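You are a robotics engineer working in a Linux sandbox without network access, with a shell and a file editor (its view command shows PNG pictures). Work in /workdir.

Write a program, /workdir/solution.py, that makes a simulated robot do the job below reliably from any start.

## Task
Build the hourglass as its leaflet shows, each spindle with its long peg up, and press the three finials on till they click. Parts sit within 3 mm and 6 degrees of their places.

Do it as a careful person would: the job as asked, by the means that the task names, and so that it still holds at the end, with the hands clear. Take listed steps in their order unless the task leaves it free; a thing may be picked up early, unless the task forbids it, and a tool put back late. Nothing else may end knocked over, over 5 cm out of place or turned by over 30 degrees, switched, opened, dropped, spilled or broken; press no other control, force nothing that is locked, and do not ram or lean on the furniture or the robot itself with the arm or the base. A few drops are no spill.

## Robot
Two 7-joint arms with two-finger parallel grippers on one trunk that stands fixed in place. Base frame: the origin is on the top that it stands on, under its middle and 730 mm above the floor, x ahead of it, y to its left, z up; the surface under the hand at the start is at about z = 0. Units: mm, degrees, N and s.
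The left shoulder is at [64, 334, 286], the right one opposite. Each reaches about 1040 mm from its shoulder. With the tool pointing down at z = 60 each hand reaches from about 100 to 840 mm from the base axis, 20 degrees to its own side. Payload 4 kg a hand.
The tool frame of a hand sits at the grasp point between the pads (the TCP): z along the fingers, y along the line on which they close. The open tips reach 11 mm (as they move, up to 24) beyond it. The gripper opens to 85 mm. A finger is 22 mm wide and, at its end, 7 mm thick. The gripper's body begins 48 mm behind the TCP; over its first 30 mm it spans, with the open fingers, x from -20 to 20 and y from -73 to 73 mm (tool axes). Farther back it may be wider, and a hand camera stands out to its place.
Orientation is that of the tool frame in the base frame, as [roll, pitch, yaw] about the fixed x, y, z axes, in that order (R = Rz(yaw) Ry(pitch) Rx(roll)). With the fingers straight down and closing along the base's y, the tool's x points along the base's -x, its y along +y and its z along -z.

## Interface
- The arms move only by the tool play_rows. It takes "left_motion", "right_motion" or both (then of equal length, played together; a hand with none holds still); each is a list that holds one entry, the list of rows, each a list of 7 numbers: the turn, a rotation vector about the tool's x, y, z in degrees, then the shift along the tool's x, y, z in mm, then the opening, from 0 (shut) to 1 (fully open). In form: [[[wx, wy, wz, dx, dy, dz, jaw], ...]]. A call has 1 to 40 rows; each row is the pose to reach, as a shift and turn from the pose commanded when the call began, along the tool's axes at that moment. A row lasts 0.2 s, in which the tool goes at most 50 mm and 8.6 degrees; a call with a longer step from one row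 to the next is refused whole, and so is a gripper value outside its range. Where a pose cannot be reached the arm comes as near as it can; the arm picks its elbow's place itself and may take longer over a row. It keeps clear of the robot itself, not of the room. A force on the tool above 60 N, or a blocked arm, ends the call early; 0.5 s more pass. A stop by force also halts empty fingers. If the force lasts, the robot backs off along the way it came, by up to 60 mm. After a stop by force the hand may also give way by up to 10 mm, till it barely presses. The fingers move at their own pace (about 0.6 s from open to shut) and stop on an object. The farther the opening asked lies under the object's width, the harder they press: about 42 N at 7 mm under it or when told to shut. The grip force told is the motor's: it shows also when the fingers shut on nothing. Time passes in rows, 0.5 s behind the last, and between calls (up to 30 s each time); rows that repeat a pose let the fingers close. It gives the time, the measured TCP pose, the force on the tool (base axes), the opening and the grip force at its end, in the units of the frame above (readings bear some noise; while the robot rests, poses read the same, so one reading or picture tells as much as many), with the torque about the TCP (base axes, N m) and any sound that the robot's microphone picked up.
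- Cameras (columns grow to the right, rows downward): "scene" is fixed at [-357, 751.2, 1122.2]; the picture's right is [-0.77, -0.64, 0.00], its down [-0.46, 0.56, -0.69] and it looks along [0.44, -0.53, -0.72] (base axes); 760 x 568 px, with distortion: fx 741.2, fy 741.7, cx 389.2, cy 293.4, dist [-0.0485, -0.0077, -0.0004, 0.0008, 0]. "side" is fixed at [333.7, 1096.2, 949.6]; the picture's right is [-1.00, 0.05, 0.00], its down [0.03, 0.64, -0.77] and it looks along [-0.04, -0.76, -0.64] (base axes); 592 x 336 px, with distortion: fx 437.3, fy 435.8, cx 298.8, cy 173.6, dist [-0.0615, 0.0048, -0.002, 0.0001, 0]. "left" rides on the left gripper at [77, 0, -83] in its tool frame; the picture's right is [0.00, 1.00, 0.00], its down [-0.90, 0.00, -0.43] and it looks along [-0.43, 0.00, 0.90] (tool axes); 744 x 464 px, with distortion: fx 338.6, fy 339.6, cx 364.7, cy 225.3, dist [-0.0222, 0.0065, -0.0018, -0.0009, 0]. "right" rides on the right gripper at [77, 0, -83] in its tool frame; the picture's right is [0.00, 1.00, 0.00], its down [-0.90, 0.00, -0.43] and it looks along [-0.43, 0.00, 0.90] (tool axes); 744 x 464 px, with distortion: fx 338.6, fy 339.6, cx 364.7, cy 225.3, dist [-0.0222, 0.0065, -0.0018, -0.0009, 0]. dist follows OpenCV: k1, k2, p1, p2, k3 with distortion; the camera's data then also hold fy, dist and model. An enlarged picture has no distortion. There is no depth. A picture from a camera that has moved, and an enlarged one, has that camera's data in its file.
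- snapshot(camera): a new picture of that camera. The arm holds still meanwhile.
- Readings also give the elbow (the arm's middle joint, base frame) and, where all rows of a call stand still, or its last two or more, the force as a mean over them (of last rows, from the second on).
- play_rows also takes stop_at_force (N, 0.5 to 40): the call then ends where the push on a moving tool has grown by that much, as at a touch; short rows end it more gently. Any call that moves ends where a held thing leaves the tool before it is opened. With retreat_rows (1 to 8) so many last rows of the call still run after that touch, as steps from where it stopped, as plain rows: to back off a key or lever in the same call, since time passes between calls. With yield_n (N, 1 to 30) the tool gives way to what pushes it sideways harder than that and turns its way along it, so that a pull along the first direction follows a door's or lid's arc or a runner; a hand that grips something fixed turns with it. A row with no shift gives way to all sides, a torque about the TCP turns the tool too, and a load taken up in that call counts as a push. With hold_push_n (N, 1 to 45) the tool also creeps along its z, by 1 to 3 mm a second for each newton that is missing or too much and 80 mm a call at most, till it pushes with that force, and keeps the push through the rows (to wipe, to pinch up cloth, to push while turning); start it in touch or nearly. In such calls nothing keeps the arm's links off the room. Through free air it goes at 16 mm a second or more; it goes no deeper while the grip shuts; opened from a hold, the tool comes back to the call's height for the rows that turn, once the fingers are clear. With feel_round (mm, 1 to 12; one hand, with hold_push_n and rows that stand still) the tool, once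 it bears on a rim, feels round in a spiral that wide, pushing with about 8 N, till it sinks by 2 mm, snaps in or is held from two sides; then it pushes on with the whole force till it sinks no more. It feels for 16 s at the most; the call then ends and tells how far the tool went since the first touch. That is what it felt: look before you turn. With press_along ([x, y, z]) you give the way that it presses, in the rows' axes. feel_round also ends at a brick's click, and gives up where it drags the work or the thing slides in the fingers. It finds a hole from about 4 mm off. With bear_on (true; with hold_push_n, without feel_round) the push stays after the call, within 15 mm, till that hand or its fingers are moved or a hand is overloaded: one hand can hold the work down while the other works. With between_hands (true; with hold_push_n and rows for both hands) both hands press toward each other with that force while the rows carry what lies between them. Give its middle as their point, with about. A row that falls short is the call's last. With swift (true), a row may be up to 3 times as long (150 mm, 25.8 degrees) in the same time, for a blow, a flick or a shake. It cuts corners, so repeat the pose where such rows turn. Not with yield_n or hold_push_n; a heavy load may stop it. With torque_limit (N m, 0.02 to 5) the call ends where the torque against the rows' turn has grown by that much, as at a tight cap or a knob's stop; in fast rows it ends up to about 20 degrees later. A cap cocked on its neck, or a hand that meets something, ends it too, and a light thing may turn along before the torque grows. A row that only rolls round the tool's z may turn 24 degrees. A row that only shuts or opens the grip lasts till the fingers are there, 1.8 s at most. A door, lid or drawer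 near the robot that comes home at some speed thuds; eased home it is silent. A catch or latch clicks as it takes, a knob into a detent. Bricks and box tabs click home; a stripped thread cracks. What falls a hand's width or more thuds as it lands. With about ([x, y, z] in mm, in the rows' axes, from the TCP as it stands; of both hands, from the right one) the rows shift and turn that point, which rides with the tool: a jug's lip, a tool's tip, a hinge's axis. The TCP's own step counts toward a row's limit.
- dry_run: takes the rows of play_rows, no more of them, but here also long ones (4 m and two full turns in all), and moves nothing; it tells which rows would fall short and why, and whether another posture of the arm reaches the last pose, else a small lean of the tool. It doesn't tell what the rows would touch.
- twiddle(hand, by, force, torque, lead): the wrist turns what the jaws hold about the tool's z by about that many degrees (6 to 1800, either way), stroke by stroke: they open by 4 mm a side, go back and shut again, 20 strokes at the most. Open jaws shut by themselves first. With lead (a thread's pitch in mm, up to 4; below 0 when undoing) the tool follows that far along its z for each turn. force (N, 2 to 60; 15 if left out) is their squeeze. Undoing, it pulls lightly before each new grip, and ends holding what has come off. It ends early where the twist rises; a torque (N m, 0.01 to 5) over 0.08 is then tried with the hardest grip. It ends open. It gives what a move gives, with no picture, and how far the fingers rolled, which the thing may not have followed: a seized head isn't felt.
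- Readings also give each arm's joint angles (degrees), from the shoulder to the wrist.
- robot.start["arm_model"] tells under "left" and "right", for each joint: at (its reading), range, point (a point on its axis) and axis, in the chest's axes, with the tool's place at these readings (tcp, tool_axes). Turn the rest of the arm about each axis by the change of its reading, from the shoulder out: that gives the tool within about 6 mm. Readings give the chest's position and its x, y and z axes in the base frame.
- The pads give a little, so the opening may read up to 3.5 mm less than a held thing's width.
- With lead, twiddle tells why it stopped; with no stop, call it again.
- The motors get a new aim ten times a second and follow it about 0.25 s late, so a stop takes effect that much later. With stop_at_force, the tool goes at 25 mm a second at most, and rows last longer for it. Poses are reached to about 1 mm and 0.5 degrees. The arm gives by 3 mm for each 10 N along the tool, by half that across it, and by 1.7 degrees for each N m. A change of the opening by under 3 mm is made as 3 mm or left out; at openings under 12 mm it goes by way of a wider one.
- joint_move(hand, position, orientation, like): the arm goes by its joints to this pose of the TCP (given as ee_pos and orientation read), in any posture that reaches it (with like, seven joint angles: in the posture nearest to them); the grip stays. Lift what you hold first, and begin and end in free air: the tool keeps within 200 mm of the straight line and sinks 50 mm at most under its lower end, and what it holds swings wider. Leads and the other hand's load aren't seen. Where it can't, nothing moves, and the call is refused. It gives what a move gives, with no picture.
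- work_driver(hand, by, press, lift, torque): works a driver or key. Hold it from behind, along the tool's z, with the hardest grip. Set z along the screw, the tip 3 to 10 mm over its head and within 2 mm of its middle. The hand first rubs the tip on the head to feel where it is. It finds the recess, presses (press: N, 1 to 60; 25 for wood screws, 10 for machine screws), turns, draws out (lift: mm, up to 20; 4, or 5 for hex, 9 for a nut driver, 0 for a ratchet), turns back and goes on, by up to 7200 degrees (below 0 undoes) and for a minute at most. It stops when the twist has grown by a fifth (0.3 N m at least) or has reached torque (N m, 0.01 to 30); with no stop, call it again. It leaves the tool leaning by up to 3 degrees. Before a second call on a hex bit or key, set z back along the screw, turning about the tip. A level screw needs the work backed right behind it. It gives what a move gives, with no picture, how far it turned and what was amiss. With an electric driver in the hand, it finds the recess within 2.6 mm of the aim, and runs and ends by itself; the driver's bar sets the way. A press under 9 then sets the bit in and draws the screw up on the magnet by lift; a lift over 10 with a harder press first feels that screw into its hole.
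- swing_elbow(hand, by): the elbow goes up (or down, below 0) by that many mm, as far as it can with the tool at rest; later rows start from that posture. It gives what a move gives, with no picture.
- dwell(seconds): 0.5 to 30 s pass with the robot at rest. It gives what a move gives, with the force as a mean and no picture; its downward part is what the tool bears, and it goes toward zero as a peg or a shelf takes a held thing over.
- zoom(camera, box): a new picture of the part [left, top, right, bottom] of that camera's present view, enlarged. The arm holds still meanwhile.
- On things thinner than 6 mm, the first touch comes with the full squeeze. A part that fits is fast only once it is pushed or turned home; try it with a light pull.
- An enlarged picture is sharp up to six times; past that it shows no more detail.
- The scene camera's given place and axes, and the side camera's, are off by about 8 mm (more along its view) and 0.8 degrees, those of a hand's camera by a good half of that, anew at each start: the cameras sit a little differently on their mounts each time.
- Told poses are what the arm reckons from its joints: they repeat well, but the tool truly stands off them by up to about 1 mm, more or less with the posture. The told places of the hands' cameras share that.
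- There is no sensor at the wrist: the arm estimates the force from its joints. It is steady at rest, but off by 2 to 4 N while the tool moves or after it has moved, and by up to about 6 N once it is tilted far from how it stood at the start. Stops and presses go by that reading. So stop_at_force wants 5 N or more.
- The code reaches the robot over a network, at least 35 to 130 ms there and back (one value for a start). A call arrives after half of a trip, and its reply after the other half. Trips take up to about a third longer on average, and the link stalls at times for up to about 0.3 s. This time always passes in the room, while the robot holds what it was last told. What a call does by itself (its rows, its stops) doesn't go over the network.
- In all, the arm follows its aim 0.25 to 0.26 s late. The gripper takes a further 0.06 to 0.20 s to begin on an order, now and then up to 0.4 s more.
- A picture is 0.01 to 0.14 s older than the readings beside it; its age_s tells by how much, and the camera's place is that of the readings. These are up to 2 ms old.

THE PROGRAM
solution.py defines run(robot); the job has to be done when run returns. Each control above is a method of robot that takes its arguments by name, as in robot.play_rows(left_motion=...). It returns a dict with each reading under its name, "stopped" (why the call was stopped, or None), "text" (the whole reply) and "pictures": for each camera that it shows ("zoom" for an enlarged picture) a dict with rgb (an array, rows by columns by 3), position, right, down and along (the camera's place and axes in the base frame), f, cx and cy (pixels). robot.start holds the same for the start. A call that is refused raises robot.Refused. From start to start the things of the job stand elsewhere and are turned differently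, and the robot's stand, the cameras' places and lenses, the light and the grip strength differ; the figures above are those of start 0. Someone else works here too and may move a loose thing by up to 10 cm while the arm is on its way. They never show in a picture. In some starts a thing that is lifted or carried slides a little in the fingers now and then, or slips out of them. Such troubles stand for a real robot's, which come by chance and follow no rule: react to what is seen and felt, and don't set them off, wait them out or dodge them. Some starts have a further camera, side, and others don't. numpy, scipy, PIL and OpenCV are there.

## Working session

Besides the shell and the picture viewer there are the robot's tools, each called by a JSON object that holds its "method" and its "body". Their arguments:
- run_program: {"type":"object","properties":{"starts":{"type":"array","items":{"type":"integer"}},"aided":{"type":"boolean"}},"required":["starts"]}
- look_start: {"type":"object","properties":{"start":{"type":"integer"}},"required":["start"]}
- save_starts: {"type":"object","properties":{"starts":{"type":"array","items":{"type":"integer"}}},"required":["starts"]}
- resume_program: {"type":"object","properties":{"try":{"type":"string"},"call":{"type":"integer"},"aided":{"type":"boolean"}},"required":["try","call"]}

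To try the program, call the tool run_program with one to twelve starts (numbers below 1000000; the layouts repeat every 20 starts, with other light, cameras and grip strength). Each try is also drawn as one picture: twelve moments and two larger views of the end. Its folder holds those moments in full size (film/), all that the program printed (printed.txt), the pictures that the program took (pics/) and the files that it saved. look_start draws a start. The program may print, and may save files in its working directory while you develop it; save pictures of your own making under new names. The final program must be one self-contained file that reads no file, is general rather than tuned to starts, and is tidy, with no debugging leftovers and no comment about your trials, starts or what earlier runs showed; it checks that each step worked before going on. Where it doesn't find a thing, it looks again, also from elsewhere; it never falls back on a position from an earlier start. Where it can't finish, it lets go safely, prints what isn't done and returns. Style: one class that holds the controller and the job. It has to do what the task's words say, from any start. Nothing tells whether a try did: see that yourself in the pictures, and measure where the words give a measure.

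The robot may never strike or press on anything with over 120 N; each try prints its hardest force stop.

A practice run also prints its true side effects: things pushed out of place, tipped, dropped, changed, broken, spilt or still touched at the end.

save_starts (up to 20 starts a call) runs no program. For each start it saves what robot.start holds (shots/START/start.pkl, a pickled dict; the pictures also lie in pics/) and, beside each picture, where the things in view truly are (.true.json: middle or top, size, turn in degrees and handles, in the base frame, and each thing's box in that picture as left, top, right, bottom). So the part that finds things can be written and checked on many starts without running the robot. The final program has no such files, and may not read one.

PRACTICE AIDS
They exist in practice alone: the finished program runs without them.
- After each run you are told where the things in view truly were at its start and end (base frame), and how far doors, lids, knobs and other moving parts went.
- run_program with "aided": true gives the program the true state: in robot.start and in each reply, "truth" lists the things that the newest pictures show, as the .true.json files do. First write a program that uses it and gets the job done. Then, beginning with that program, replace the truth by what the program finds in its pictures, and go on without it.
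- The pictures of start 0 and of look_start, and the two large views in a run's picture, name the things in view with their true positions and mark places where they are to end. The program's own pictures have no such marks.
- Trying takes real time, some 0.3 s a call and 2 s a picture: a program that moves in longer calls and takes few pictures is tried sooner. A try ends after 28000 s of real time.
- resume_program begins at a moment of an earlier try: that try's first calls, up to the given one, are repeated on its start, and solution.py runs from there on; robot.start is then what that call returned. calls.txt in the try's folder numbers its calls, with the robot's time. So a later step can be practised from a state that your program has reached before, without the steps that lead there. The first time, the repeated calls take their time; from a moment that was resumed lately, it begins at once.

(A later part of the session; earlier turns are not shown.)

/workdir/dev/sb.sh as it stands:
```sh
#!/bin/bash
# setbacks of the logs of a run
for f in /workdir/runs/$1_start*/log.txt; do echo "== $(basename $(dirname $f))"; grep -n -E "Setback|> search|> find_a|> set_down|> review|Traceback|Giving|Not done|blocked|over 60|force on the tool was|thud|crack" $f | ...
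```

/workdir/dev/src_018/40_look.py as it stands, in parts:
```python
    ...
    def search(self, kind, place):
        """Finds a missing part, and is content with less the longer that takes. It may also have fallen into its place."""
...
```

{"method": "run_program", "body": {"starts": [48,52,53,54,55,56,57,58,59,28,31,60], "aided": true}}

```text
start 48: the program ran to its end; ended at 804 s after 381 calls; force stops 0; side effects: none; picture: runs/018_start48/film.png
truly, at the start (base frame, mm): hourglass foot middle [260.0, -236.0, 11.0], turned 67.0 degrees; cork seat middle [487.0, -458.0, 7.0], turned 135.0 degrees; sand glass middle [399.0, -136.0, 72.0], turned 99.0 degrees; knobbed hourglass top middle [333.0, -409.0, 16.0], turned 127.0 degrees; turned spindle middle [303.0, 222.0, 21.0], turned -72.0 degrees; turned spindle middle [318.0, 174.0, 21.0], turned -72.0 degrees; turned spindle middle [333.0, 126.0, 21.0], turned -72.0 degrees; acorn finial middle [284.0, -13.0, 13.0], turned -178.0 degrees; acorn finial middle [116.0, -117.0, 13.0], turned 88.0 degrees; acorn finial middle [60.0, 89.0, 13.0], turned -65.0 degrees; hourglass leaflet middle [637.0, -81.0, 133.0], turned -38.0 degrees; spindle cradle middle [310.0, 172.0, 9.0], turned -72.0 degrees
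truly, at the end (base frame, mm): hourglass foot middle [260.0, -236.0, 11.0], turned 67.0 degrees; cork seat middle [260.0, -236.0, 24.0], turned 75.0 degrees; sand glass middle [260.0, -236.0, 94.0], turned 22.0 degrees; knobbed hourglass top middle [260.0, -237.0, 178.0], turned -173.0 degrees; turned spindle middle [219.0, -219.0, 100.0], turned 157.0 degrees; turned spindle middle [296.0, -209.0, 100.0], turned 36.0 degrees; turned spindle middle [265.0, -281.0, 100.0], turned -98.0 degrees; acorn finial middle [265.0, -281.0, 191.0], turned -117.0 degrees; acorn finial middle [219.0, -219.0, 191.0], turned 48.0 degrees; acorn finial middle [296.0, -209.0, 191.0], turned -125.0 degrees; spindle cradle middle [310.0, 172.0, 9.0], turned -72.0 degrees
undone [] sim 804 calls 381 setbacks 0 real 2183 cpu 266

start 52: the program ran to its end; ended at 973 s after 405 calls; force stops 0; side effects: none; picture: runs/018_start52/film.png
truly, at the start (base frame, mm): hourglass foot middle [228.0, -325.0, 11.0], turned 150.0 degrees; cork seat middle [383.0, -101.0, 7.0], turned 18.0 degrees; sand glass middle [438.0, -464.0, 72.0], turned 100.0 degrees; knobbed hourglass top middle [481.0, -267.0, 16.0], turned -88.0 degrees; turned spindle middle [204.0, 30.0, 21.0], turned -55.0 degrees; turned spindle middle [232.0, -11.0, 21.0], turned -55.0 degrees; turned spindle middle [261.0, -52.0, 21.0], turned -55.0 degrees; acorn finial middle [395.0, 124.0, 13.0], turned -82.0 degrees; acorn finial middle [70.0, 119.0, 13.0], turned 66.0 degrees; acorn finial middle [284.0, -161.0, 13.0], turned -121.0 degrees; hourglass leaflet middle [622.0, -61.0, 133.0], turned -45.0 degrees
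truly, at the end (base frame, mm): hourglass foot middle [228.0, -325.0, 11.0], turned 150.0 degrees; cork seat middle [228.0, -325.0, 24.0], turned 92.0 degrees; sand glass middle [229.0, -325.0, 94.0], turned -179.0 degrees; knobbed hourglass top middle [229.0, -325.0, 178.0], turned 150.0 degrees; turned spindle middle [274.0, -325.0, 100.0], turned 0.0 degrees; turned spindle middle [206.0, -286.0, 100.0], turned -45.0 degrees; turned spindle middle [206.0, -364.0, 100.0], turned 45.0 degrees; acorn finial middle [274.0, -325.0, 191.0], turned -40.0 degrees; acorn finial middle [206.0, -286.0, 191.0], turned -134.0 degrees; acorn finial middle [206.0, -364.0, 191.0], turned -89.0 degrees
truly, parts that move: window handle turns from 0 (shut) to 90 (open) degrees: 0 at the start, 0 to 0 on the way, 0 at the end; window sash turns from 0 (shut) to 80 (open) degrees: 0 at the start, 0 to 0 on the way, 0 at the end
undone [] sim 973 calls 401 setbacks 1 real 2408 cpu 342

start 53: the program ran to its end; ended at 854 s after 366 calls; force stops 0; side effects: none; picture: runs/018_start53/film.png
truly, at the start (base frame, mm): hourglass foot middle [354.0, -126.0, 11.0], turned -70.0 degrees; cork seat middle [172.0, -230.0, 7.0], turned -96.0 degrees; sand glass middle [200.0, -296.0, 72.0], turned -100.0 degrees; knobbed hourglass top middle [389.0, -450.0, 16.0], turned 15.0 degrees; turned spindle middle [484.0, 168.0, 21.0], turned -79.0 degrees; turned spindle middle [493.0, 119.0, 21.0], turned -79.0 degrees; turned spindle middle [502.0, 70.0, 21.0], turned -79.0 degrees; acorn finial middle [201.0, -98.0, 13.0], turned -30.0 degrees; acorn finial middle [248.0, 258.0, 13.0], turned 129.0 degrees; acorn finial middle [211.0, 58.0, 13.0], turned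 -35.0 degrees; hourglass leaflet middle [605.0, -286.0, 133.0], turned -94.0 degrees; spindle cradle middle [485.0, 118.0, 9.0], turned -79.0 degrees
truly, at the end (base frame, mm): hourglass foot middle [354.0, -126.0, 11.0], turned -70.0 degrees; cork seat middle [354.0, -126.0, 24.0], turned -41.0 degrees; sand glass middle [353.0, -126.0, 94.0], turned 170.0 degrees; knobbed hourglass top middle [353.0, -126.0, 178.0], turned 50.0 degrees; turned spindle middle [319.0, -97.0, 100.0], turned -55.0 degrees; turned spindle middle [345.0, -170.0, 100.0], turned 80.0 degrees; turned spindle middle [396.0, -111.0, 100.0], turned -160.0 degrees; acorn finial middle [201.0, -98.0, 13.0], turned -30.0 degrees; acorn finial middle [248.0, 258.0, 13.0], turned 129.0 degrees; acorn finial middle [231.0, -95.0, 11.0], turned -1.0 degrees; hourglass leaflet middle [605.0, -286.0, 133.0], turned -94.0 degrees; turned bowl middle [435.0, 570.0, 28.0], turned -90.0 degrees; centring plug middle [280.0, 575.0, 13.0], turned -90.0 degrees
undone ['finial', 'finial', 'finial'] sim 854 calls 365 setbacks 25 real 2307 cpu 368

start 54: the program ran to its end; ended at 798 s after 395 calls; force stops 0; side effects: none; picture: runs/018_start54/film.png
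truly, at the start (base frame, mm): hourglass foot middle [395.0, -559.0, 11.0], turned -69.0 degrees; cork seat middle [240.0, -552.0, 7.0], turned 156.0 degrees; sand glass middle [166.0, -688.0, 72.0], turned -49.0 degrees; knobbed hourglass top middle [284.0, -841.0, 16.0], turned -154.0 degrees; turned spindle middle [322.0, -105.0, 21.0], turned -121.0 degrees; turned spindle middle [296.0, -148.0, 21.0], turned -121.0 degrees; turned spindle middle [271.0, -191.0, 21.0], turned -121.0 degrees; acorn finial middle [235.0, -429.0, 13.0], turned -163.0 degrees; acorn finial middle [322.0, -333.0, 13.0], turned 66.0 degrees; acorn finial middle [369.0, -444.0, 13.0], turned -112.0 degrees; spindle cradle middle [290.0, -145.0, 9.0], turned -121.0 degrees; hourglass leaflet middle [628.0, -684.0, 133.0], turned -89.0 degrees; turned bowl middle [435.0, 270.0, 28.0], turned -90.0 degrees; centring plug middle [280.0, 275.0, 13.0], turned -90.0 degrees
truly, at the end (base frame, mm): hourglass foot middle [394.0, -560.0, 11.0], turned -69.0 degrees; cork seat middle [394.0, -560.0, 24.0], turned 166.0 degrees; sand glass middle [394.0, -559.0, 94.0], turned -4.0 degrees; knobbed hourglass top middle [394.0, -560.0, 178.0], turned 171.0 degrees; turned spindle middle [359.0, -532.0, 100.0], turned 156.0 degrees; turned spindle middle [387.0, -604.0, 100.0], turned -99.0 degrees; turned spindle middle [436.0, -544.0, 100.0], turned -159.0 degrees; acorn finial middle [387.0, -604.0, 191.0], turned 142.0 degrees; acorn finial middle [359.0, -532.0, 191.0], turned 66.0 degrees; acorn finial middle [436.0, -543.0, 191.0], turned -156.0 degrees; chuck leaflet middle [634.0, 340.0, 133.0], turned -90.0 degrees; turned bowl middle [435.0, 270.0, 28.0], turned -90.0 degrees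; hourglass leaflet middle [628.0, -684.0, 133.0], turned -89.0 degrees
undone [] sim 798 calls 395 setbacks 1 real 2179 cpu 280

start 55: the program ran to its end; ended at 952 s after 438 calls; force stops 0; side effects: none; picture: runs/018_start55/film.png
truly, at the start (base frame, mm): hourglass foot middle [493.0, -1.0, 11.0], turned 69.0 degrees; cork seat middle [116.0, -144.0, 7.0], turned 31.0 degrees; sand glass middle [243.0, -197.0, 72.0], turned -143.0 degrees; knobbed hourglass top middle [196.0, -348.0, 16.0], turned -164.0 degrees; turned spindle middle [318.0, 251.0, 21.0], turned -92.0 degrees; turned spindle middle [316.0, 201.0, 21.0], turned -92.0 degrees; turned spindle middle [314.0, 151.0, 21.0], turned -92.0 degrees; acorn finial middle [177.0, 195.0, 13.0], turned -126.0 degrees; acorn finial middle [197.0, -119.0, 13.0], turned 29.0 degrees; acorn finial middle [342.0, -51.0, 13.0], turned -86.0 degrees; spindle cradle middle [308.0, 201.0, 9.0], turned -92.0 degrees; hourglass leaflet middle [469.0, -347.0, 133.0], turned -81.0 degrees
truly, at the end (base frame, mm): hourglass foot middle [493.0, -1.0, 11.0], turned 69.0 degrees; cork seat middle [493.0, -1.0, 24.0], turned 75.0 degrees; sand glass middle [493.0, -1.0, 94.0], turned -104.0 degrees; knobbed hourglass top middle [493.0, -1.0, 178.0], turned 69.0 degrees; turned spindle middle [500.0, -45.0, 100.0], turned 99.0 degrees; turned spindle middle [452.0, 15.0, 100.0], turned -21.0 degrees; turned spindle middle [529.0, 27.0, 100.0], turned 54.0 degrees; acorn finial middle [500.0, -45.0, 191.0], turned -95.0 degrees; acorn finial middle [452.0, 15.0, 191.0], turned 101.0 degrees; acorn finial middle [528.0, 27.0, 191.0], turned 83.0 degrees; hourglass leaflet middle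 [469.0, -347.0, 133.0], turned -81.0 degrees; turned bowl middle [385.0, 620.0, 28.0], turned -90.0 degrees
undone [] sim 952 calls 438 setbacks 1 real 2504 cpu 329

start 56: the program ran to its end; ended at 826 s after 393 calls; force stops 0; side effects: none; picture: runs/018_start56/film.png
truly, at the start (base frame, mm): hourglass foot middle [340.0, -161.0, 11.0], turned -159.0 degrees; cork seat middle [97.0, -190.0, 7.0], turned 28.0 degrees; sand glass middle [177.0, -287.0, 72.0], turned -127.0 degrees; knobbed hourglass top middle [289.0, -446.0, 16.0], turned 9.0 degrees; turned spindle middle [380.0, 231.0, 21.0], turned -109.0 degrees; turned spindle middle [364.0, 184.0, 21.0], turned -109.0 degrees; turned spindle middle [348.0, 137.0, 21.0], turned -109.0 degrees; acorn finial middle [140.0, -19.0, 13.0], turned 164.0 degrees; acorn finial middle [253.0, 2.0, 13.0], turned 128.0 degrees; acorn finial middle [204.0, -212.0, 13.0], turned -88.0 degrees; hourglass leaflet middle [534.0, -360.0, 133.0], turned -90.0 degrees; spindle cradle middle [357.0, 186.0, 9.0], turned -109.0 degrees
truly, at the end (base frame, mm): hourglass foot middle [340.0, -161.0, 11.0], turned -160.0 degrees; cork seat middle [340.0, -162.0, 24.0], turned 56.0 degrees; sand glass middle [340.0, -162.0, 94.0], turned -123.0 degrees; knobbed hourglass top middle [340.0, -162.0, 178.0], turned -40.0 degrees; turned spindle middle [368.0, -127.0, 100.0], turned -116.0 degrees; turned spindle middle [355.0, -204.0, 100.0], turned -69.0 degrees; turned spindle middle [296.0, -154.0, 100.0], turned -9.0 degrees; acorn finial middle [296.0, -154.0, 191.0], turned 134.0 degrees; acorn finial middle [368.0, -127.0, 191.0], turned -177.0 degrees; acorn finial middle [355.0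, -204.0, 191.0], turned -54.0 degrees; hourglass leaflet middle [534.0, -360.0, 133.0], turned -90.0 degrees; chuck leaflet middle [534.0, 640.0, 133.0], turned -90.0 degrees
undone [] sim 826 calls 392 setbacks 1 real 2297 cpu 299

start 57: the program ran to its end; ended at 758 s after 378 calls; force stops 0; side effects: none; picture: runs/018_start57/film.png
truly, at the start (base frame, mm): hourglass foot middle [263.0, -122.0, 11.0], turned 23.0 degrees; cork seat middle [239.0, -317.0, 7.0], turned 103.0 degrees; sand glass middle [401.0, -112.0, 72.0], turned 53.0 degrees; knobbed hourglass top middle [379.0, -338.0, 16.0], turned -120.0 degrees; turned spindle middle [485.0, 305.0, 21.0], turned -79.0 degrees; turned spindle middle [494.0, 256.0, 21.0], turned -79.0 degrees; turned spindle middle [504.0, 207.0, 21.0], turned -79.0 degrees; acorn finial middle [300.0, 152.0, 13.0], turned -136.0 degrees; acorn finial middle [274.0, 32.0, 13.0], turned -98.0 degrees; acorn finial middle [391.0, -26.0, 13.0], turned 23.0 degrees; spindle cradle middle [487.0, 254.0, 9.0], turned -79.0 degrees; hourglass leaflet middle [584.0, -260.0, 133.0], turned -90.0 degrees
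truly, at the end (base frame, mm): hourglass foot middle [262.0, -122.0, 11.0], turned 23.0 degrees; cork seat middle [262.0, -122.0, 24.0], turned 140.0 degrees; sand glass middle [262.0, -123.0, 94.0], turned 22.0 degrees; knobbed hourglass top middle [262.0, -122.0, 178.0], turned -97.0 degrees; turned spindle middle [236.0, -158.0, 100.0], turned 54.0 degrees; turned spindle middle [307.0, -128.0, 100.0], turned 174.0 degrees; turned spindle middle [245.0, -81.0, 100.0], turned -82.0 degrees; acorn finial middle [307.0, -128.0, 191.0], turned -82.0 degrees; acorn finial middle [236.0, -158.0, 191.0], turned 55.0 degrees; acorn finial middle [245.0, -81.0, 191.0], turned 159.0 degrees; spindle cradle middle [487.0, 254.0, 9.0], turned -79.0 degrees; hourglass leaflet middle [584.0, -260.0, 133.0], turned -90.0 degrees
undone [] sim 758 calls 378 setbacks 0 real 2070 cpu 251

start 58: the program ran to its end; ended at 765 s after 375 calls; force stops 0; side effects: none; picture: runs/018_start58/film.png
truly, at the start (base frame, mm): hourglass foot middle [424.0, -44.0, 11.0], turned -80.0 degrees; cork seat middle [276.0, 70.0, 7.0], turned 162.0 degrees; sand glass middle [160.0, -313.0, 72.0], turned -79.0 degrees; knobbed hourglass top middle [291.0, -269.0, 16.0], turned -65.0 degrees; turned spindle middle [474.0, 177.0, 21.0], turned -80.0 degrees; turned spindle middle [483.0, 128.0, 21.0], turned -80.0 degrees; turned spindle middle [492.0, 79.0, 21.0], turned -80.0 degrees; acorn finial middle [341.0, 168.0, 13.0], turned 175.0 degrees; acorn finial middle [416.0, 279.0, 13.0], turned -174.0 degrees; acorn finial middle [208.0, 66.0, 13.0], turned 116.0 degrees; hourglass leaflet middle [626.0, -268.0, 133.0], turned -88.0 degrees; spindle cradle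 middle [475.0, 127.0, 9.0], turned -80.0 degrees
truly, at the end (base frame, mm): hourglass foot middle [424.0, -44.0, 11.0], turned -80.0 degrees; cork seat middle [424.0, -44.0, 24.0], turned 170.0 degrees; sand glass middle [425.0, -44.0, 94.0], turned -61.0 degrees; knobbed hourglass top middle [424.0, -44.0, 178.0], turned -80.0 degrees; turned spindle middle [408.0, -86.0, 100.0], turned 69.0 degrees; turned spindle middle [468.0, -36.0, 100.0], turned 9.0 degrees; turned spindle middle [395.0, -9.0, 100.0], turned -65.0 degrees; acorn finial middle [408.0, -86.0, 191.0], turned -53.0 degrees; acorn finial middle [468.0, -36.0, 191.0], turned 132.0 degrees; acorn finial middle [395.0, -9.0, 191.0], turned -157.0 degrees; hourglass leaflet middle [626.0, -268.0, 133.0], turned -88.0 degrees; turned bowl middle [435.0, 670.0, 28.0], turned -90.0 degrees
truly, parts that move: window handle turns from 0 (shut) to 90 (open) degrees: 0 at the start, 0 to 0 on the way, 0 at the end
undone [] sim 765 calls 374 setbacks 0 real 2164 cpu 265

start 59: the program ran to its end; ended at 870 s after 390 calls; force stops 0; side effects: none; picture: runs/018_start59/film.png
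truly, at the start (base frame, mm): hourglass foot middle [417.0, -46.0, 11.0], turned -116.0 degrees; cork seat middle [216.0, -24.0, 7.0], turned -177.0 degrees; sand glass middle [352.0, -406.0, 72.0], turned -161.0 degrees; knobbed hourglass top middle [422.0, -260.0, 16.0], turned -13.0 degrees; turned spindle middle [458.0, 254.0, 21.0], turned -68.0 degrees; turned spindle middle [477.0, 207.0, 21.0], turned -68.0 degrees; turned spindle middle [495.0, 161.0, 21.0], turned -68.0 degrees; acorn finial middle [289.0, -87.0, 13.0], turned -166.0 degrees; acorn finial middle [228.0, -94.0, 13.0], turned 69.0 degrees; acorn finial middle [174.0, 114.0, 13.0], turned -127.0 degrees; spindle cradle middle [470.0, 205.0, 9.0], turned -68.0 degrees; hourglass leaflet middle [619.0, -269.0, 133.0], turned -91.0 degrees
truly, at the end (base frame, mm): hourglass foot middle [417.0, -46.0, 11.0], turned -116.0 degrees; cork seat middle [417.0, -45.0, 24.0], turned -163.0 degrees; sand glass middle [417.0, -45.0, 94.0], turned -83.0 degrees; knobbed hourglass top middle [417.0, -46.0, 178.0], turned 4.0 degrees; turned spindle middle [414.0, -1.0, 100.0], turned -101.0 degrees; turned spindle middle [380.0, -71.0, 100.0], turned 34.0 degrees; turned spindle middle [457.0, -66.0, 100.0], turned -159.0 degrees; acorn finial middle [457.0, -65.0, 191.0], turned -54.0 degrees; acorn finial middle [380.0, -71.0, 191.0], turned 140.0 degrees; acorn finial middle [414.0, -1.0, 191.0], turned -57.0 degrees; hourglass leaflet middle [619.0, -269.0, 133.0], turned -91.0 degrees
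undone [] sim 870 calls 390 setbacks 1 real 2292 cpu 318

start 28: the program ran to its end; ended at 780 s after 377 calls; force stops 0; side effects: none; picture: runs/018_start28/film.png
truly, at the start (base frame, mm): hourglass foot middle [260.0, -236.0, 11.0], turned 67.0 degrees; cork seat middle [487.0, -458.0, 7.0], turned 135.0 degrees; sand glass middle [399.0, -136.0, 72.0], turned 99.0 degrees; knobbed hourglass top middle [333.0, -409.0, 16.0], turned 127.0 degrees; turned spindle middle [303.0, 222.0, 21.0], turned -72.0 degrees; turned spindle middle [318.0, 174.0, 21.0], turned -72.0 degrees; turned spindle middle [333.0, 126.0, 21.0], turned -72.0 degrees; acorn finial middle [284.0, -13.0, 13.0], turned -178.0 degrees; acorn finial middle [116.0, -117.0, 13.0], turned 88.0 degrees; acorn finial middle [60.0, 89.0, 13.0], turned -65.0 degrees; spindle cradle middle [310.0, 172.0, 9.0], turned -72.0 degrees; hourglass leaflet middle [637.0, -81.0, 133.0], turned -38.0 degrees
truly, at the end (base frame, mm): hourglass foot middle [260.0, -236.0, 11.0], turned 67.0 degrees; cork seat middle [260.0, -236.0, 24.0], turned 67.0 degrees; sand glass middle [260.0, -236.0, 94.0], turned 22.0 degrees; knobbed hourglass top middle [260.0, -236.0, 178.0], turned 67.0 degrees; turned spindle middle [266.0, -281.0, 100.0], turned 97.0 degrees; turned spindle middle [219.0, -219.0, 100.0], turned -23.0 degrees; turned spindle middle [296.0, -209.0, 100.0], turned 21.0 degrees; acorn finial middle [296.0, -210.0, 191.0], turned -155.0 degrees; acorn finial middle [219.0, -219.0, 191.0], turned 66.0 degrees; acorn finial middle [266.0, -281.0, 191.0], turned 137.0 degrees; spindle cradle middle [310.0, 172.0, 9.0], turned -72.0 degrees
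truly, parts that move: window sash turns from 0 (shut) to 80 (open) degrees: 0 at the start, 0 to 0 on the way, 0 at the end
undone [] sim 780 calls 375 setbacks 0 real 2153 cpu 256

start 31: the program ran to its end; ended at 943 s after 408 calls; force stops 0; side effects: none; picture: runs/018_start31/film.png
truly, at the start (base frame, mm): hourglass foot middle [612.0, 44.0, 11.0], turned 143.0 degrees; cork seat middle [219.0, -76.0, 7.0], turned 61.0 degrees; sand glass middle [300.0, -325.0, 72.0], turned -11.0 degrees; knobbed hourglass top middle [377.0, -140.0, 16.0], turned -8.0 degrees; turned spindle middle [447.0, 309.0, 21.0], turned -88.0 degrees; turned spindle middle [448.0, 259.0, 21.0], turned -88.0 degrees; turned spindle middle [449.0, 209.0, 21.0], turned -88.0 degrees; acorn finial middle [328.0, -39.0, 13.0], turned 51.0 degrees; acorn finial middle [313.0, 352.0, 13.0], turned -94.0 degrees; acorn finial middle [193.0, 187.0, 13.0], turned -20.0 degrees; spindle cradle middle [440.0, 259.0, 9.0], turned -88.0 degrees; turned bowl middle [435.0, 670.0, 28.0], turned -90.0 degrees; hourglass leaflet middle [602.0, -326.0, 133.0], turned -95.0 degrees; chuck leaflet middle [634.0, 740.0, 133.0], turned -90.0 degrees
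truly, at the end (base frame, mm): hourglass foot middle [613.0, 44.0, 11.0], turned 143.0 degrees; cork seat middle [613.0, 44.0, 24.0], turned 104.0 degrees; sand glass middle [613.0, 45.0, 94.0], turned -107.0 degrees; knobbed hourglass top middle [612.0, 44.0, 178.0], turned 23.0 degrees; turned spindle middle [585.0, 8.0, 100.0], turned 68.0 degrees; turned spindle middle [657.0, 38.0, 100.0], turned -8.0 degrees; turned spindle middle [595.0, 85.0, 100.0], turned 113.0 degrees; acorn finial middle [585.0, 8.0, 191.0], turned -144.0 degrees; acorn finial middle [657.0, 38.0, 191.0], turned 116.0 degrees; acorn finial middle [595.0, 85.0, 191.0], turned 145.0 degrees; hourglass leaflet middle [602.0, -326.0, 133.0], turned -95.0 degrees; spindle cradle middle [440.0, 259.0, 9.0], turned -88.0 degrees; turned bowl middle [435.0, 670.0, 28.0], turned -90.0 degrees
undone [] sim 943 calls 405 setbacks 1 real 2503 cpu 406

start 60: the program ran to its end; ended at 751 s after 368 calls; force stops 0; side effects: none; picture: runs/018_start60/film.png
truly, at the start (base frame, mm): hourglass foot middle [153.0, -100.0, 11.0], turned -11.0 degrees; cork seat middle [288.0, -281.0, 7.0], turned 142.0 degrees; sand glass middle [206.0, -271.0, 72.0], turned -70.0 degrees; knobbed hourglass top middle [343.0, -102.0, 16.0], turned -147.0 degrees; turned spindle middle [456.0, 268.0, 21.0], turned -122.0 degrees; turned spindle middle [429.0, 225.0, 21.0], turned -122.0 degrees; turned spindle middle [403.0, 183.0, 21.0], turned -122.0 degrees; acorn finial middle [281.0, 355.0, 13.0], turned 73.0 degrees; acorn finial middle [305.0, 464.0, 13.0], turned -13.0 degrees; acorn finial middle [208.0, 9.0, 13.0], turned -36.0 degrees; spindle cradle middle [423.0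, 229.0, 9.0], turned -122.0 degrees; hourglass leaflet middle [558.0, -257.0, 133.0], turned -89.0 degrees
truly, at the end (base frame, mm): hourglass foot middle [153.0, -99.0, 11.0], turned -11.0 degrees; cork seat middle [153.0, -99.0, 24.0], turned -169.0 degrees; sand glass middle [153.0, -99.0, 94.0], turned -92.0 degrees; knobbed hourglass top middle [153.0, -99.0, 178.0], turned -130.0 degrees; turned spindle middle [111.0, -115.0, 100.0], turned 19.0 degrees; turned spindle middle [161.0, -55.0, 100.0], turned -101.0 degrees; turned spindle middle [187.0, -129.0, 100.0], turned 153.0 degrees; acorn finial middle [110.0, -115.0, 191.0], turned -89.0 degrees; acorn finial middle [187.0, -129.0, 191.0], turned 96.0 degrees; acorn finial middle [161.0, -55.0, 191.0], turned -12.0 degrees; hourglass leaflet middle [558.0, -257.0, 133.0], turned -89.0 degrees; spindle cradle middle [423.0, 229.0, 9.0], turned -122.0 degrees
undone [] sim 751 calls 368 setbacks 0 real 2192 cpu 328
```

```bash
cd /workdir; dev/sb.sh 018 24; grep -n "slipped" runs/018_start53/log.txt; tail -150 runs/018_start53/log.txt | cut -c1-170 | awk '{if($0!=p2)print; p2=p1; p1=$0}' | head -130
```

```text
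== 018_start28
== 018_start31
254:> find_assembly 
266:Setback: the foot had to be looked for.
== 018_start48
== 018_start52
412:  #366 jr t879 356.3 -204.2 223.1 w 0.0 (3s) heard: thud stopped (right hand): the held thing left the tool; the commanded pos
413:Setback: the finial has slipped out of the right hand.
415:> search finial
== 018_start53
325:  #296 jr t634 263.5 25.7 152.2 w 0.0 (4s) heard: thud stopped (right hand): the held thing left the tool; the commanded pose 
326:Setback: the finial has slipped out of the right hand.
328:> search finial
351:Setback: neither hand can get at the finial.
393:> search finial
416:Setback: neither hand can get at the finial.
444:Not done: finial, finial, finial.
== 018_start54
354:Setback: the right hand has missed the finial.
356:> search finial
== 018_start55
288:> find_assembly 
306:Setback: the foot had to be looked for.
== 018_start56
290:Setback: the top has slipped out of the right hand.
292:> search top
== 018_start57
== 018_start58
== 018_start59
264:Setback: the spindle has slipped out of the left hand.
266:> search spindle
== 018_start60
326:Setback: the finial has slipped out of the right hand.
> insert right
  #274 jr t592 398.6 -278.9 236.8 F -2.2 -0.7 -2.8 w 27.6 (4s)
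  #275 jr t593 365.1 -201.2 275.7 F -3.2 0.0 -0.3 w 27.6 (2s)
  #276 jr t594 310.8 -140.1 255.5 F -2.5 0.8 -0.6 w 27.6 (3s)
  #277 pr t595 311.3 -140.6 255.6 F -2.7 0.8 -0.6 w 27.6 (2s)
   LOAD top share 0.73 best 0.79 n 350 moved [ 0.8  -0.29  0.76] 0.3 off [ 1.3  1.1 -0.4] yaw 0.4 tilt 0.3/0
   HOSTS top share 0.54 n 791 moved [-0.56 -0.28 -0.16] 0.6 off [0.1 0.4 0.2] yaw 0.2 tilt 0.0/0
  #280 pr t604 354.1 -126.2 236.1 F -3.6 0.4 -2.4 w 27.6 (5s)
  #281 pr t604 352.8 -126.8 235.8 F -2.2 1.2 -1.9 w 27.6 (1s)
  #282 pr t608 353.5 -126.3 204.6 F -1.4 2.3 0.1 w 27.6 (8s) stopped in row 13 (right hand): the force on the tool changed by as much as was asked; the commanded pose now
   lowered, left [ 0.3   0.17 -0.56]
  #283 pr t610 353.4 -126.4 204.6 F -1.5 2.1 -0.4 w 39.9 (4s)
  #284 pr t612 353.4 -126.2 280.5 F -0.8 0.4 -0.8 w 39.9 (3s)
   HOSTS top share 0.62 n 353 moved [ 0.64  0.45 -0.12] -0.4 off [0.7 0.8 0.1] yaw -0.2 tilt 0.0/0
   PLACED top True share 0.75 n 440 tilt 0.3 off [1.6 0.6 0.8] yaw -0.1 tilt 0.3/0
> fetch finial
> take right finial 20
  #286 jr t618 305.9 -18.3 221.8 F -1.2 -1.0 0.7 w 39.9 (4s)
  #287 jr t620 211.3 57.5 100.3 F -1.3 0.1 -0.2 w 39.9 (2s)
  #288 pr t620 211.7 57.6 100.8 F -1.1 0.0 -0.2 w 39.9 (1s)
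   PART finial shares 0.57 0.58 moved [-0.9   1.84  0.  ] off [ 0.   1.5 -0.5] tilt 0.0/0
  #290 pr t622 211.6 60.0 100.9 F -0.9 -0.4 1.2 w 39.9 (2s)
  #291 pr t624 210.9 59.3 51.5 F -1.5 0.2 1.4 w 39.9 (3s)
  #292 pr t625 210.6 59.3 51.4 F -0.6 -0.3 1.6 w 39.9 (1s)
  #293 pr t628 210.9 59.8 25.6 F 0.3 0.6 1.2 w 39.9 (3s)
   lowered, left [-0.14  0.29 -0.48]
  #294 pr t630 210.9 59.9 25.8 F -2.0 0.8 1.8 w 21.7 (3s)
  #295 pr t631 211.5 58.9 80.8 F -0.5 0.9 -0.2 w 21.7 (2s)
> insert right
  #296 jr t634 263.5 25.7 152.2 F -1.0 1.6 0.6 w 0.0 (4s) heard: thud stopped (right hand): the held thing left the tool; the commanded pose is now the measured one
Setback: the finial has slipped out of the right hand.
> fetch finial
> search finial
> park left
  #297 jl t638 149.8 430.3 400.1 F 1.5 -1.6 0.1 w 40.2 (5s)
> park right
  #298 jr t640 376.0 -50.8 239.0 F -2.2 -0.9 -0.5 w 0.0 (3s)
  #299 jr t644 439.6 -430.2 400.2 F -1.7 -1.0 -1.2 w 0.0 (4s)
  #300 jr t650 308.9 39.0 373.1 F -3.0 0.3 -0.1 w 0.0 (8s)
  #301 pr t652 309.5 39.4 372.7 F -3.8 0.1 0.0 w 85.0 (2s)
  #303 pr t653 264.0 38.3 373.7 F -2.8 0.2 0.1 w 85.0 (1s)
  #305 pr t655 264.0 -3.3 389.1 F -2.5 2.7 -0.4 w 85.0 (2s)
   HOSTS finial share 0.64 n 3372 moved [-0.32  0.65  0.21] -0.4 off [-0.3  1.   0.4] yaw -0.2 tilt 0.1/0
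   PLACED finial False share 0.22 n 482 tilt 2.7 off [ 88.   -1.2 180.5] tilt 2.7/96
   EXAMINE finial [231.62 -95.21   8.4 ] share 0.64
  #307 jr t678 205.8 -120.5 221.7 F -1.8 1.3 -0.7 w 85.0 (22s)
  #308 pr t679 205.9 -120.3 221.8 F -1.7 1.4 -0.7 w 85.0 (1s)
  #310 jr t684 272.6 -208.0 266.6 F -2.0 2.8 -1.5 w 85.0 (4s)
  #311 pr t685 272.5 -207.8 266.5 F -2.1 2.7 -1.4 w 85.0 (1s)
      merit 0.74 [231.54 -94.2    9.79] off [ 0.5  0.8 -1.2] tilt 95.9/96
      merit 0.74 [231.54 -94.21   9.81] off [ 0.5  0.8 -1.2] tilt 95.9/96
      merit 0.74 [231.54 -94.21   9.8 ] off [ 0.5  0.8 -1.2] tilt 95.9/96
      merit 0.74 [231.53 -94.21   9.81] off [ 0.5  0.8 -1.2] tilt 95.9/96
   noted finial 21 [231.54 -94.2   10.69] off [ 0.5  0.8 -0.3] tilt 96.0/96
> fetch finial
Setback: neither hand can get at the finial.
  #313 jr t708 277.0 -197.0 297.6 F -2.1 0.8 -0.2 w 85.0 (20s)
  #314 pr t708 277.0 -197.1 297.5 F -2.3 0.9 -0.2 w 85.0 (1s)
  #316 pr t710 232.6 -197.3 296.8 F -2.2 1.7 0.6 w 85.0 (1s)
  #318 pr t711 231.7 -242.1 297.3 F -0.7 0.5 -0.1 w 85.0 (2s)
Setback: neither hand can get at the finial.
> fetch finial
  #320 jr t722 322.4 -190.3 363.3 F -2.3 0.0 -0.8 w 85.0 (11s)
  #321 pr t723 322.4 -190.4 363.4 F -2.2 -0.1 -0.7 w 85.0 (1s)
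  #323 pr t724 277.6 -190.5 368.2 F 0.0 0.8 0.6 w 85.0 (2s)
  #325 pr t726 278.5 -236.0 370.8 F -1.6 0.3 -0.2 w 85.0 (1s)
Setback: neither hand can get at the finial.
> fetch finial
  #327 jr t735 277.2 -197.0 296.7 F -0.1 0.4 0.1 w 85.0 (8s)
  #328 pr t736 277.2 -197.2 296.9 F -0.2 0.4 0.1 w 85.0 (1s)
  #330 pr t737 231.9 -197.4 297.2 F -3.7 1.0 1.0 w 85.0 (1s)
  #332 pr t739 232.8 -242.1 296.9 F -3.2 2.7 0.2 w 85.0 (2s)
Setback: neither hand can get at the finial.
> fetch finial
> search finial
> park left
  #334 jl t750 330.1 429.7 399.8 F 0.1 -0.7 -0.9 w 40.2 (9s)
> park right
  #335 jr t761 439.7 -430.0 400.5 F -2.0 0.8 -0.1 w 85.0 (9s)
  #336 jr t768 201.3 -70.1 305.5 F -2.3 2.3 -0.2 w 85.0 (10s)
  #337 pr t769 201.6 -70.1 305.5 F -2.2 2.4 -0.2 w 85.0 (1s)
  #339 pr t771 223.9 -31.9 297.2 F -4.0 1.1 0.3 w 85.0 (2s)
  #341 pr t772 185.8 -8.1 307.5 F -1.3 1.0 0.1 w 85.0 (2s)
   HOSTS finial share 0.55 n 1135 moved [-1.06  0.67 -0.51] -0.9 off [-1.   1.  -0.3] yaw -0.7 tilt 0.1/0
   PLACED finial False share 0.00 n 0 tilt 0.1 off [ 88.   -0.7 179.2] tilt 0.1/96
   EXAMINE finial [231.14 -93.78   7.89] share 0.76
  #343 jr t793 204.1 -36.9 143.5 F -2.4 1.5 0.1 w 85.0 (17s)
  #344 pr t794 204.1 -36.9 143.7 F -2.3 1.5 0.1 w 85.0 (1s)
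  #346 jr t798 230.9 -75.2 207.9 F -3.3 1.0 -0.8 w 85.0 (4s)
  #347 jr t803 271.7 -158.1 282.3 F -0.4 1.4 -0.3 w 85.0 (5s)
  #348 pr t804 271.6 -158.1 282.3 F -0.4 1.4 -0.3 w 85.0 (1s)
      merit 0.76 [231.21 -93.84   9.9 ] off [ 0.2  1.2 -1.1] tilt 95.9/96
      merit 0.76 [231.2  -93.84   9.89] off [ 0.2  1.2 -1.1] tilt 95.9/96
      merit 0.76 [231.2  -93.84   9.89] off [ 0.2  1.2 -1.1] tilt 95.9/96
      merit 0.72 [231.21 -93.88   9.89] off [ 0.2  1.1 -1.1] tilt 92.4/96
   noted finial 22 [231.21 -93.84  10.69] off [ 0.2  1.2 -0.3] tilt 96.0/96
> fetch finial
Setback: neither hand can get at the finial.
  #350 jr t826 192.4 -78.5 246.4 F 0.0 0.0 0.3 w 85.0 (19s)
  #351 pr t827 192.5 -78.6 246.5 F 0.0 0.0 0.3 w 85.0 (1s)
  #353 pr t829 214.8 -39.6 239.6 F -3.0 -0.2 0.1 w 85.0 (1s)
  #355 pr t830 177.7 -16.9 250.2 F -1.8 0.1 -2.1 w 85.0 (1s)
Setback: neither hand can get at the finial.
> fetch finial
  #357 jr t840 136.2 -80.2 230.5 F -2.0 1.2 0.9 w 85.0 (7s)
  #358 pr t841 136.2 -80.1 230.3 F -1.9 1.3 0.8 w 85.0 (1s)
  #360 pr t843 158.3 -41.2 228.5 F -3.7 -0.7 -1.3 w 85.0 (1s)
  #362 pr t844 118.4 -19.8 229.1 F -1.2 0.5 -0.2 w 85.0 (1s)
Setback: neither hand can get at the finial.
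> fetch finial
> park right
  #364 jr t851 362.3 -132.4 304.2 F -2.7 3.2 0.6 w 85.0 (5s)
  #365 jr t854 440.0 -430.3 399.7 F -2.3 1.6 1.1 w 85.0 (3s)
Not done: finial, finial, finial.
{'play_rows': 349, 'joint_move': 594, 'snapshot': 102, 'zoom': 58}
```

```bash
cd /workdir; python - <<'E'
import glob,re,numpy as np
for f in sorted(glob.glob('runs/01[3-8]_*/log.txt')):
    L=open(f).read().split('\n')
    for i,l in enumerate(L):
        if 'has slipped' in l:
            kind=l.split()[2]; j=i
            while not re.match(r'  #\d+ [jp][lr] ',L[j]): j-=1
            at=np.array(L[j].split()[3:6],float); n=next((k for k in range(i,len(L)) if L[k].startswith('   noted')),None)
            took=next((k for k in range(i,len(L)) if L[k].startswith('> take')),len(L))
            to=np.array(re.search(r'\[(.*?)\]',L[n]).group(1).split(),float) if n else None
            print(f[5:16],kind,L[j].split()[1],at,'->',to,None if to is None else round(np.linalg.norm((to-at)[:2])),L[n].split('tilt')[-1] if n else '',sum('can get at' in x for x in L[i:took]))
E
```

```text
013_start8/ spindle jl [230.1 -72.6 119.3] -> [ 234.09 -156.5     9.  ] 84  90.0/90 0
015_start24 finial pl [437. 363.  82.] -> [455.21 313.28  11.  ] 53  90.0/96 0
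015_start27 top jr [ 306.6 -271.   257.4] -> [434.43 566.55  13.1 ] 847  9.3/0 17
015_start29 glass pr [ 114.3 -806.3  173.4] -> [ 110.54 -801.71   72.  ] 6  0.0/0 0
015_start29 spindle jl [345.  -54.5 113.9] -> [292.93 -66.77   9.  ] 53  90.0/89 0
016_start20 finial jl [398.5 237.9 143.1] -> [421.68 303.49  11.  ] 70  90.0/96 0
016_start23 glass jl [235.6 -79.7 180.5] -> [ 252.93 -212.87   21.88] 134  88.7/90 0
016_start23 glass pr [ 255.9 -252.6   83.2] -> [ 251.99 -220.87   27.  ] 32  90.0/90 0
016_start26 top jl [ 268.3 -119.4  149.8] -> [ 248.33 -140.72    8.  ] 29  0.0/0 0
016_start26 top pl [ 247.6 -141.4   97.8] -> [ 247.41 -139.8     8.  ] 2  0.0/0 0
016_start32 glass pr [ 439.5 -464.6  170.9] -> [ 439.7  -465.04   72.  ] 0  0.0/0 0
016_start34 spindle jr [ 401.1 -348.8  244.7] -> [ 404.09 -425.05   18.68] 76  82.7/83 0
016_start34 spindle jr [ 491.8 -168.5  229.3] -> [ 471.8  -193.05    9.  ] 32  90.0/90 0
017_start41 finial jr [438.  298.3 248.7] -> [439.68 315.58  12.5 ] 17  0.0/0 0
017_start46 finial jl [453.9 118.4 169.1] -> [670.35  12.65  10.69] 241  96.0/96 7
017_start49 finial pl [  12.4 -123.3   83.2] -> [  64.53 -197.49   10.69] 91  96.0/96 0
018_start52 finial jr [ 356.3 -204.2  223.1] -> [ 441.73 -365.02   12.5 ] 182  0.0/0 0
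018_start53 finial jr [263.5  25.7 152.2] -> [231.54 -94.2   10.69] 124  96.0/96 24
018_start56 top pr [ 289.8 -445.7   97.4] -> [ 297.11 -446.74    8.  ] 7  0.0/0 0
018_start59 spindle jl [403.3 181.2  86.7] -> [367.64 178.78   9.  ] 36  90.0/90 0
```

```bash
cd /workdir; ls dev; grep -l -i resum dev/*.py; cat dev/fake.py | head -60; head -5 runs/018_start53/calls.txt; sed -n 308,313p runs/018_start53/calls.txt | cut -c1-150
```

```text
S_.py
ba.py
ba2.py
ba3.py
base0.py
build.sh
cl.py
col.py
coll1.py
coll2.py
dt1.py
ed.py
fake.py
geo.py
harness.py
job0.py
job1.py
kin.py
lay.py
m1.py
m2.py
m3.py
mont.py
pf1.py
sb.sh
scans.py
show.py
sim.py
sol_013.py
src_015
src_016
src_017
src_018
st1.py
st2.py
st3.py
state.py
summ.py
t1.py
t10.py
t11.py
t12.py
t13.py
t14.py
t15.py
t16.py
t17.py
t18.py
t19.py
t2.py
t20.py
t21.py
t22.py
t23.py
t24.py
t25.py
t3.py
t4.py
t5.py
t6.py
t7.py
t8.py
t9.py
t_kin.py
vis.py
"""A kinematic stand-in for the robot: no pictures, no contact."""
import pickle,numpy as np,sys
from scipy.spatial.transform import Rotation
class Fake:
    class Refused(Exception): pass
    def __init__(s,S,start):
        s.S=S; s.start=pickle.load(open(f'/workdir/shots/{start}/start.pkl','rb')); s.st=dict(s.start); s.n=0
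        s.arms={h:S.arm_from_model(s.start['arm_model'][h],np.array(s.start['chest position'])) for h in S.HANDS}
    def rep(s):
        s.n+=1; return dict(s.st,stopped=None,text='')
    def set(s,h,q):
        T=s.S.forward(s.arms[h],q)[0][0]
        s.st[h+'_joint angles']=list(q); s.st[h+'_ee_pos']=T[:3,3].tolist(); s.st[h+'_orientation']=Rotation.from_matrix(T[:3,:3]).as_euler('xyz',degrees=True).tolist()
    def joint_move(s,hand,position,orientation,like): s.set(hand,np.array(like)); return s.rep()
    def play_rows(s,**a):
        for h in s.S.HANDS:
            if h+'_motion' in a:
                q=np.array([s.st[h+'_joint angles']]); T0=s.S.forward(s.arms[h],q)[0][0]
                for row in a[h+'_motion'][0]:
                    q,ok=s.S.follow(s.arms[h],q,(T0@s.S.pose_of(row[3:6],s.S.turn(row[:3])))[None])
                s.set(h,q[0]); s.st[h+'_width']=row[6]*85
        return s.rep()
    def snapshot(s,camera): return s.rep()
    def dwell(s,seconds): return s.rep()
    def zoom(s,camera,box): return dict(s.rep(),pictures={'zoom':s.start['pictures'][camera]})
1 1.3 s play_rows
2 2.7 s play_rows
3 4.0 s play_rows
4 4.8 s play_rows
5 14.9 s joint_move
308 679.2 s play_rows
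309 679.4 s snapshot
310 684.5 s joint_move
311 685.3 s play_rows
312 685.4 s snapshot
313 707.7 s joint_move
```

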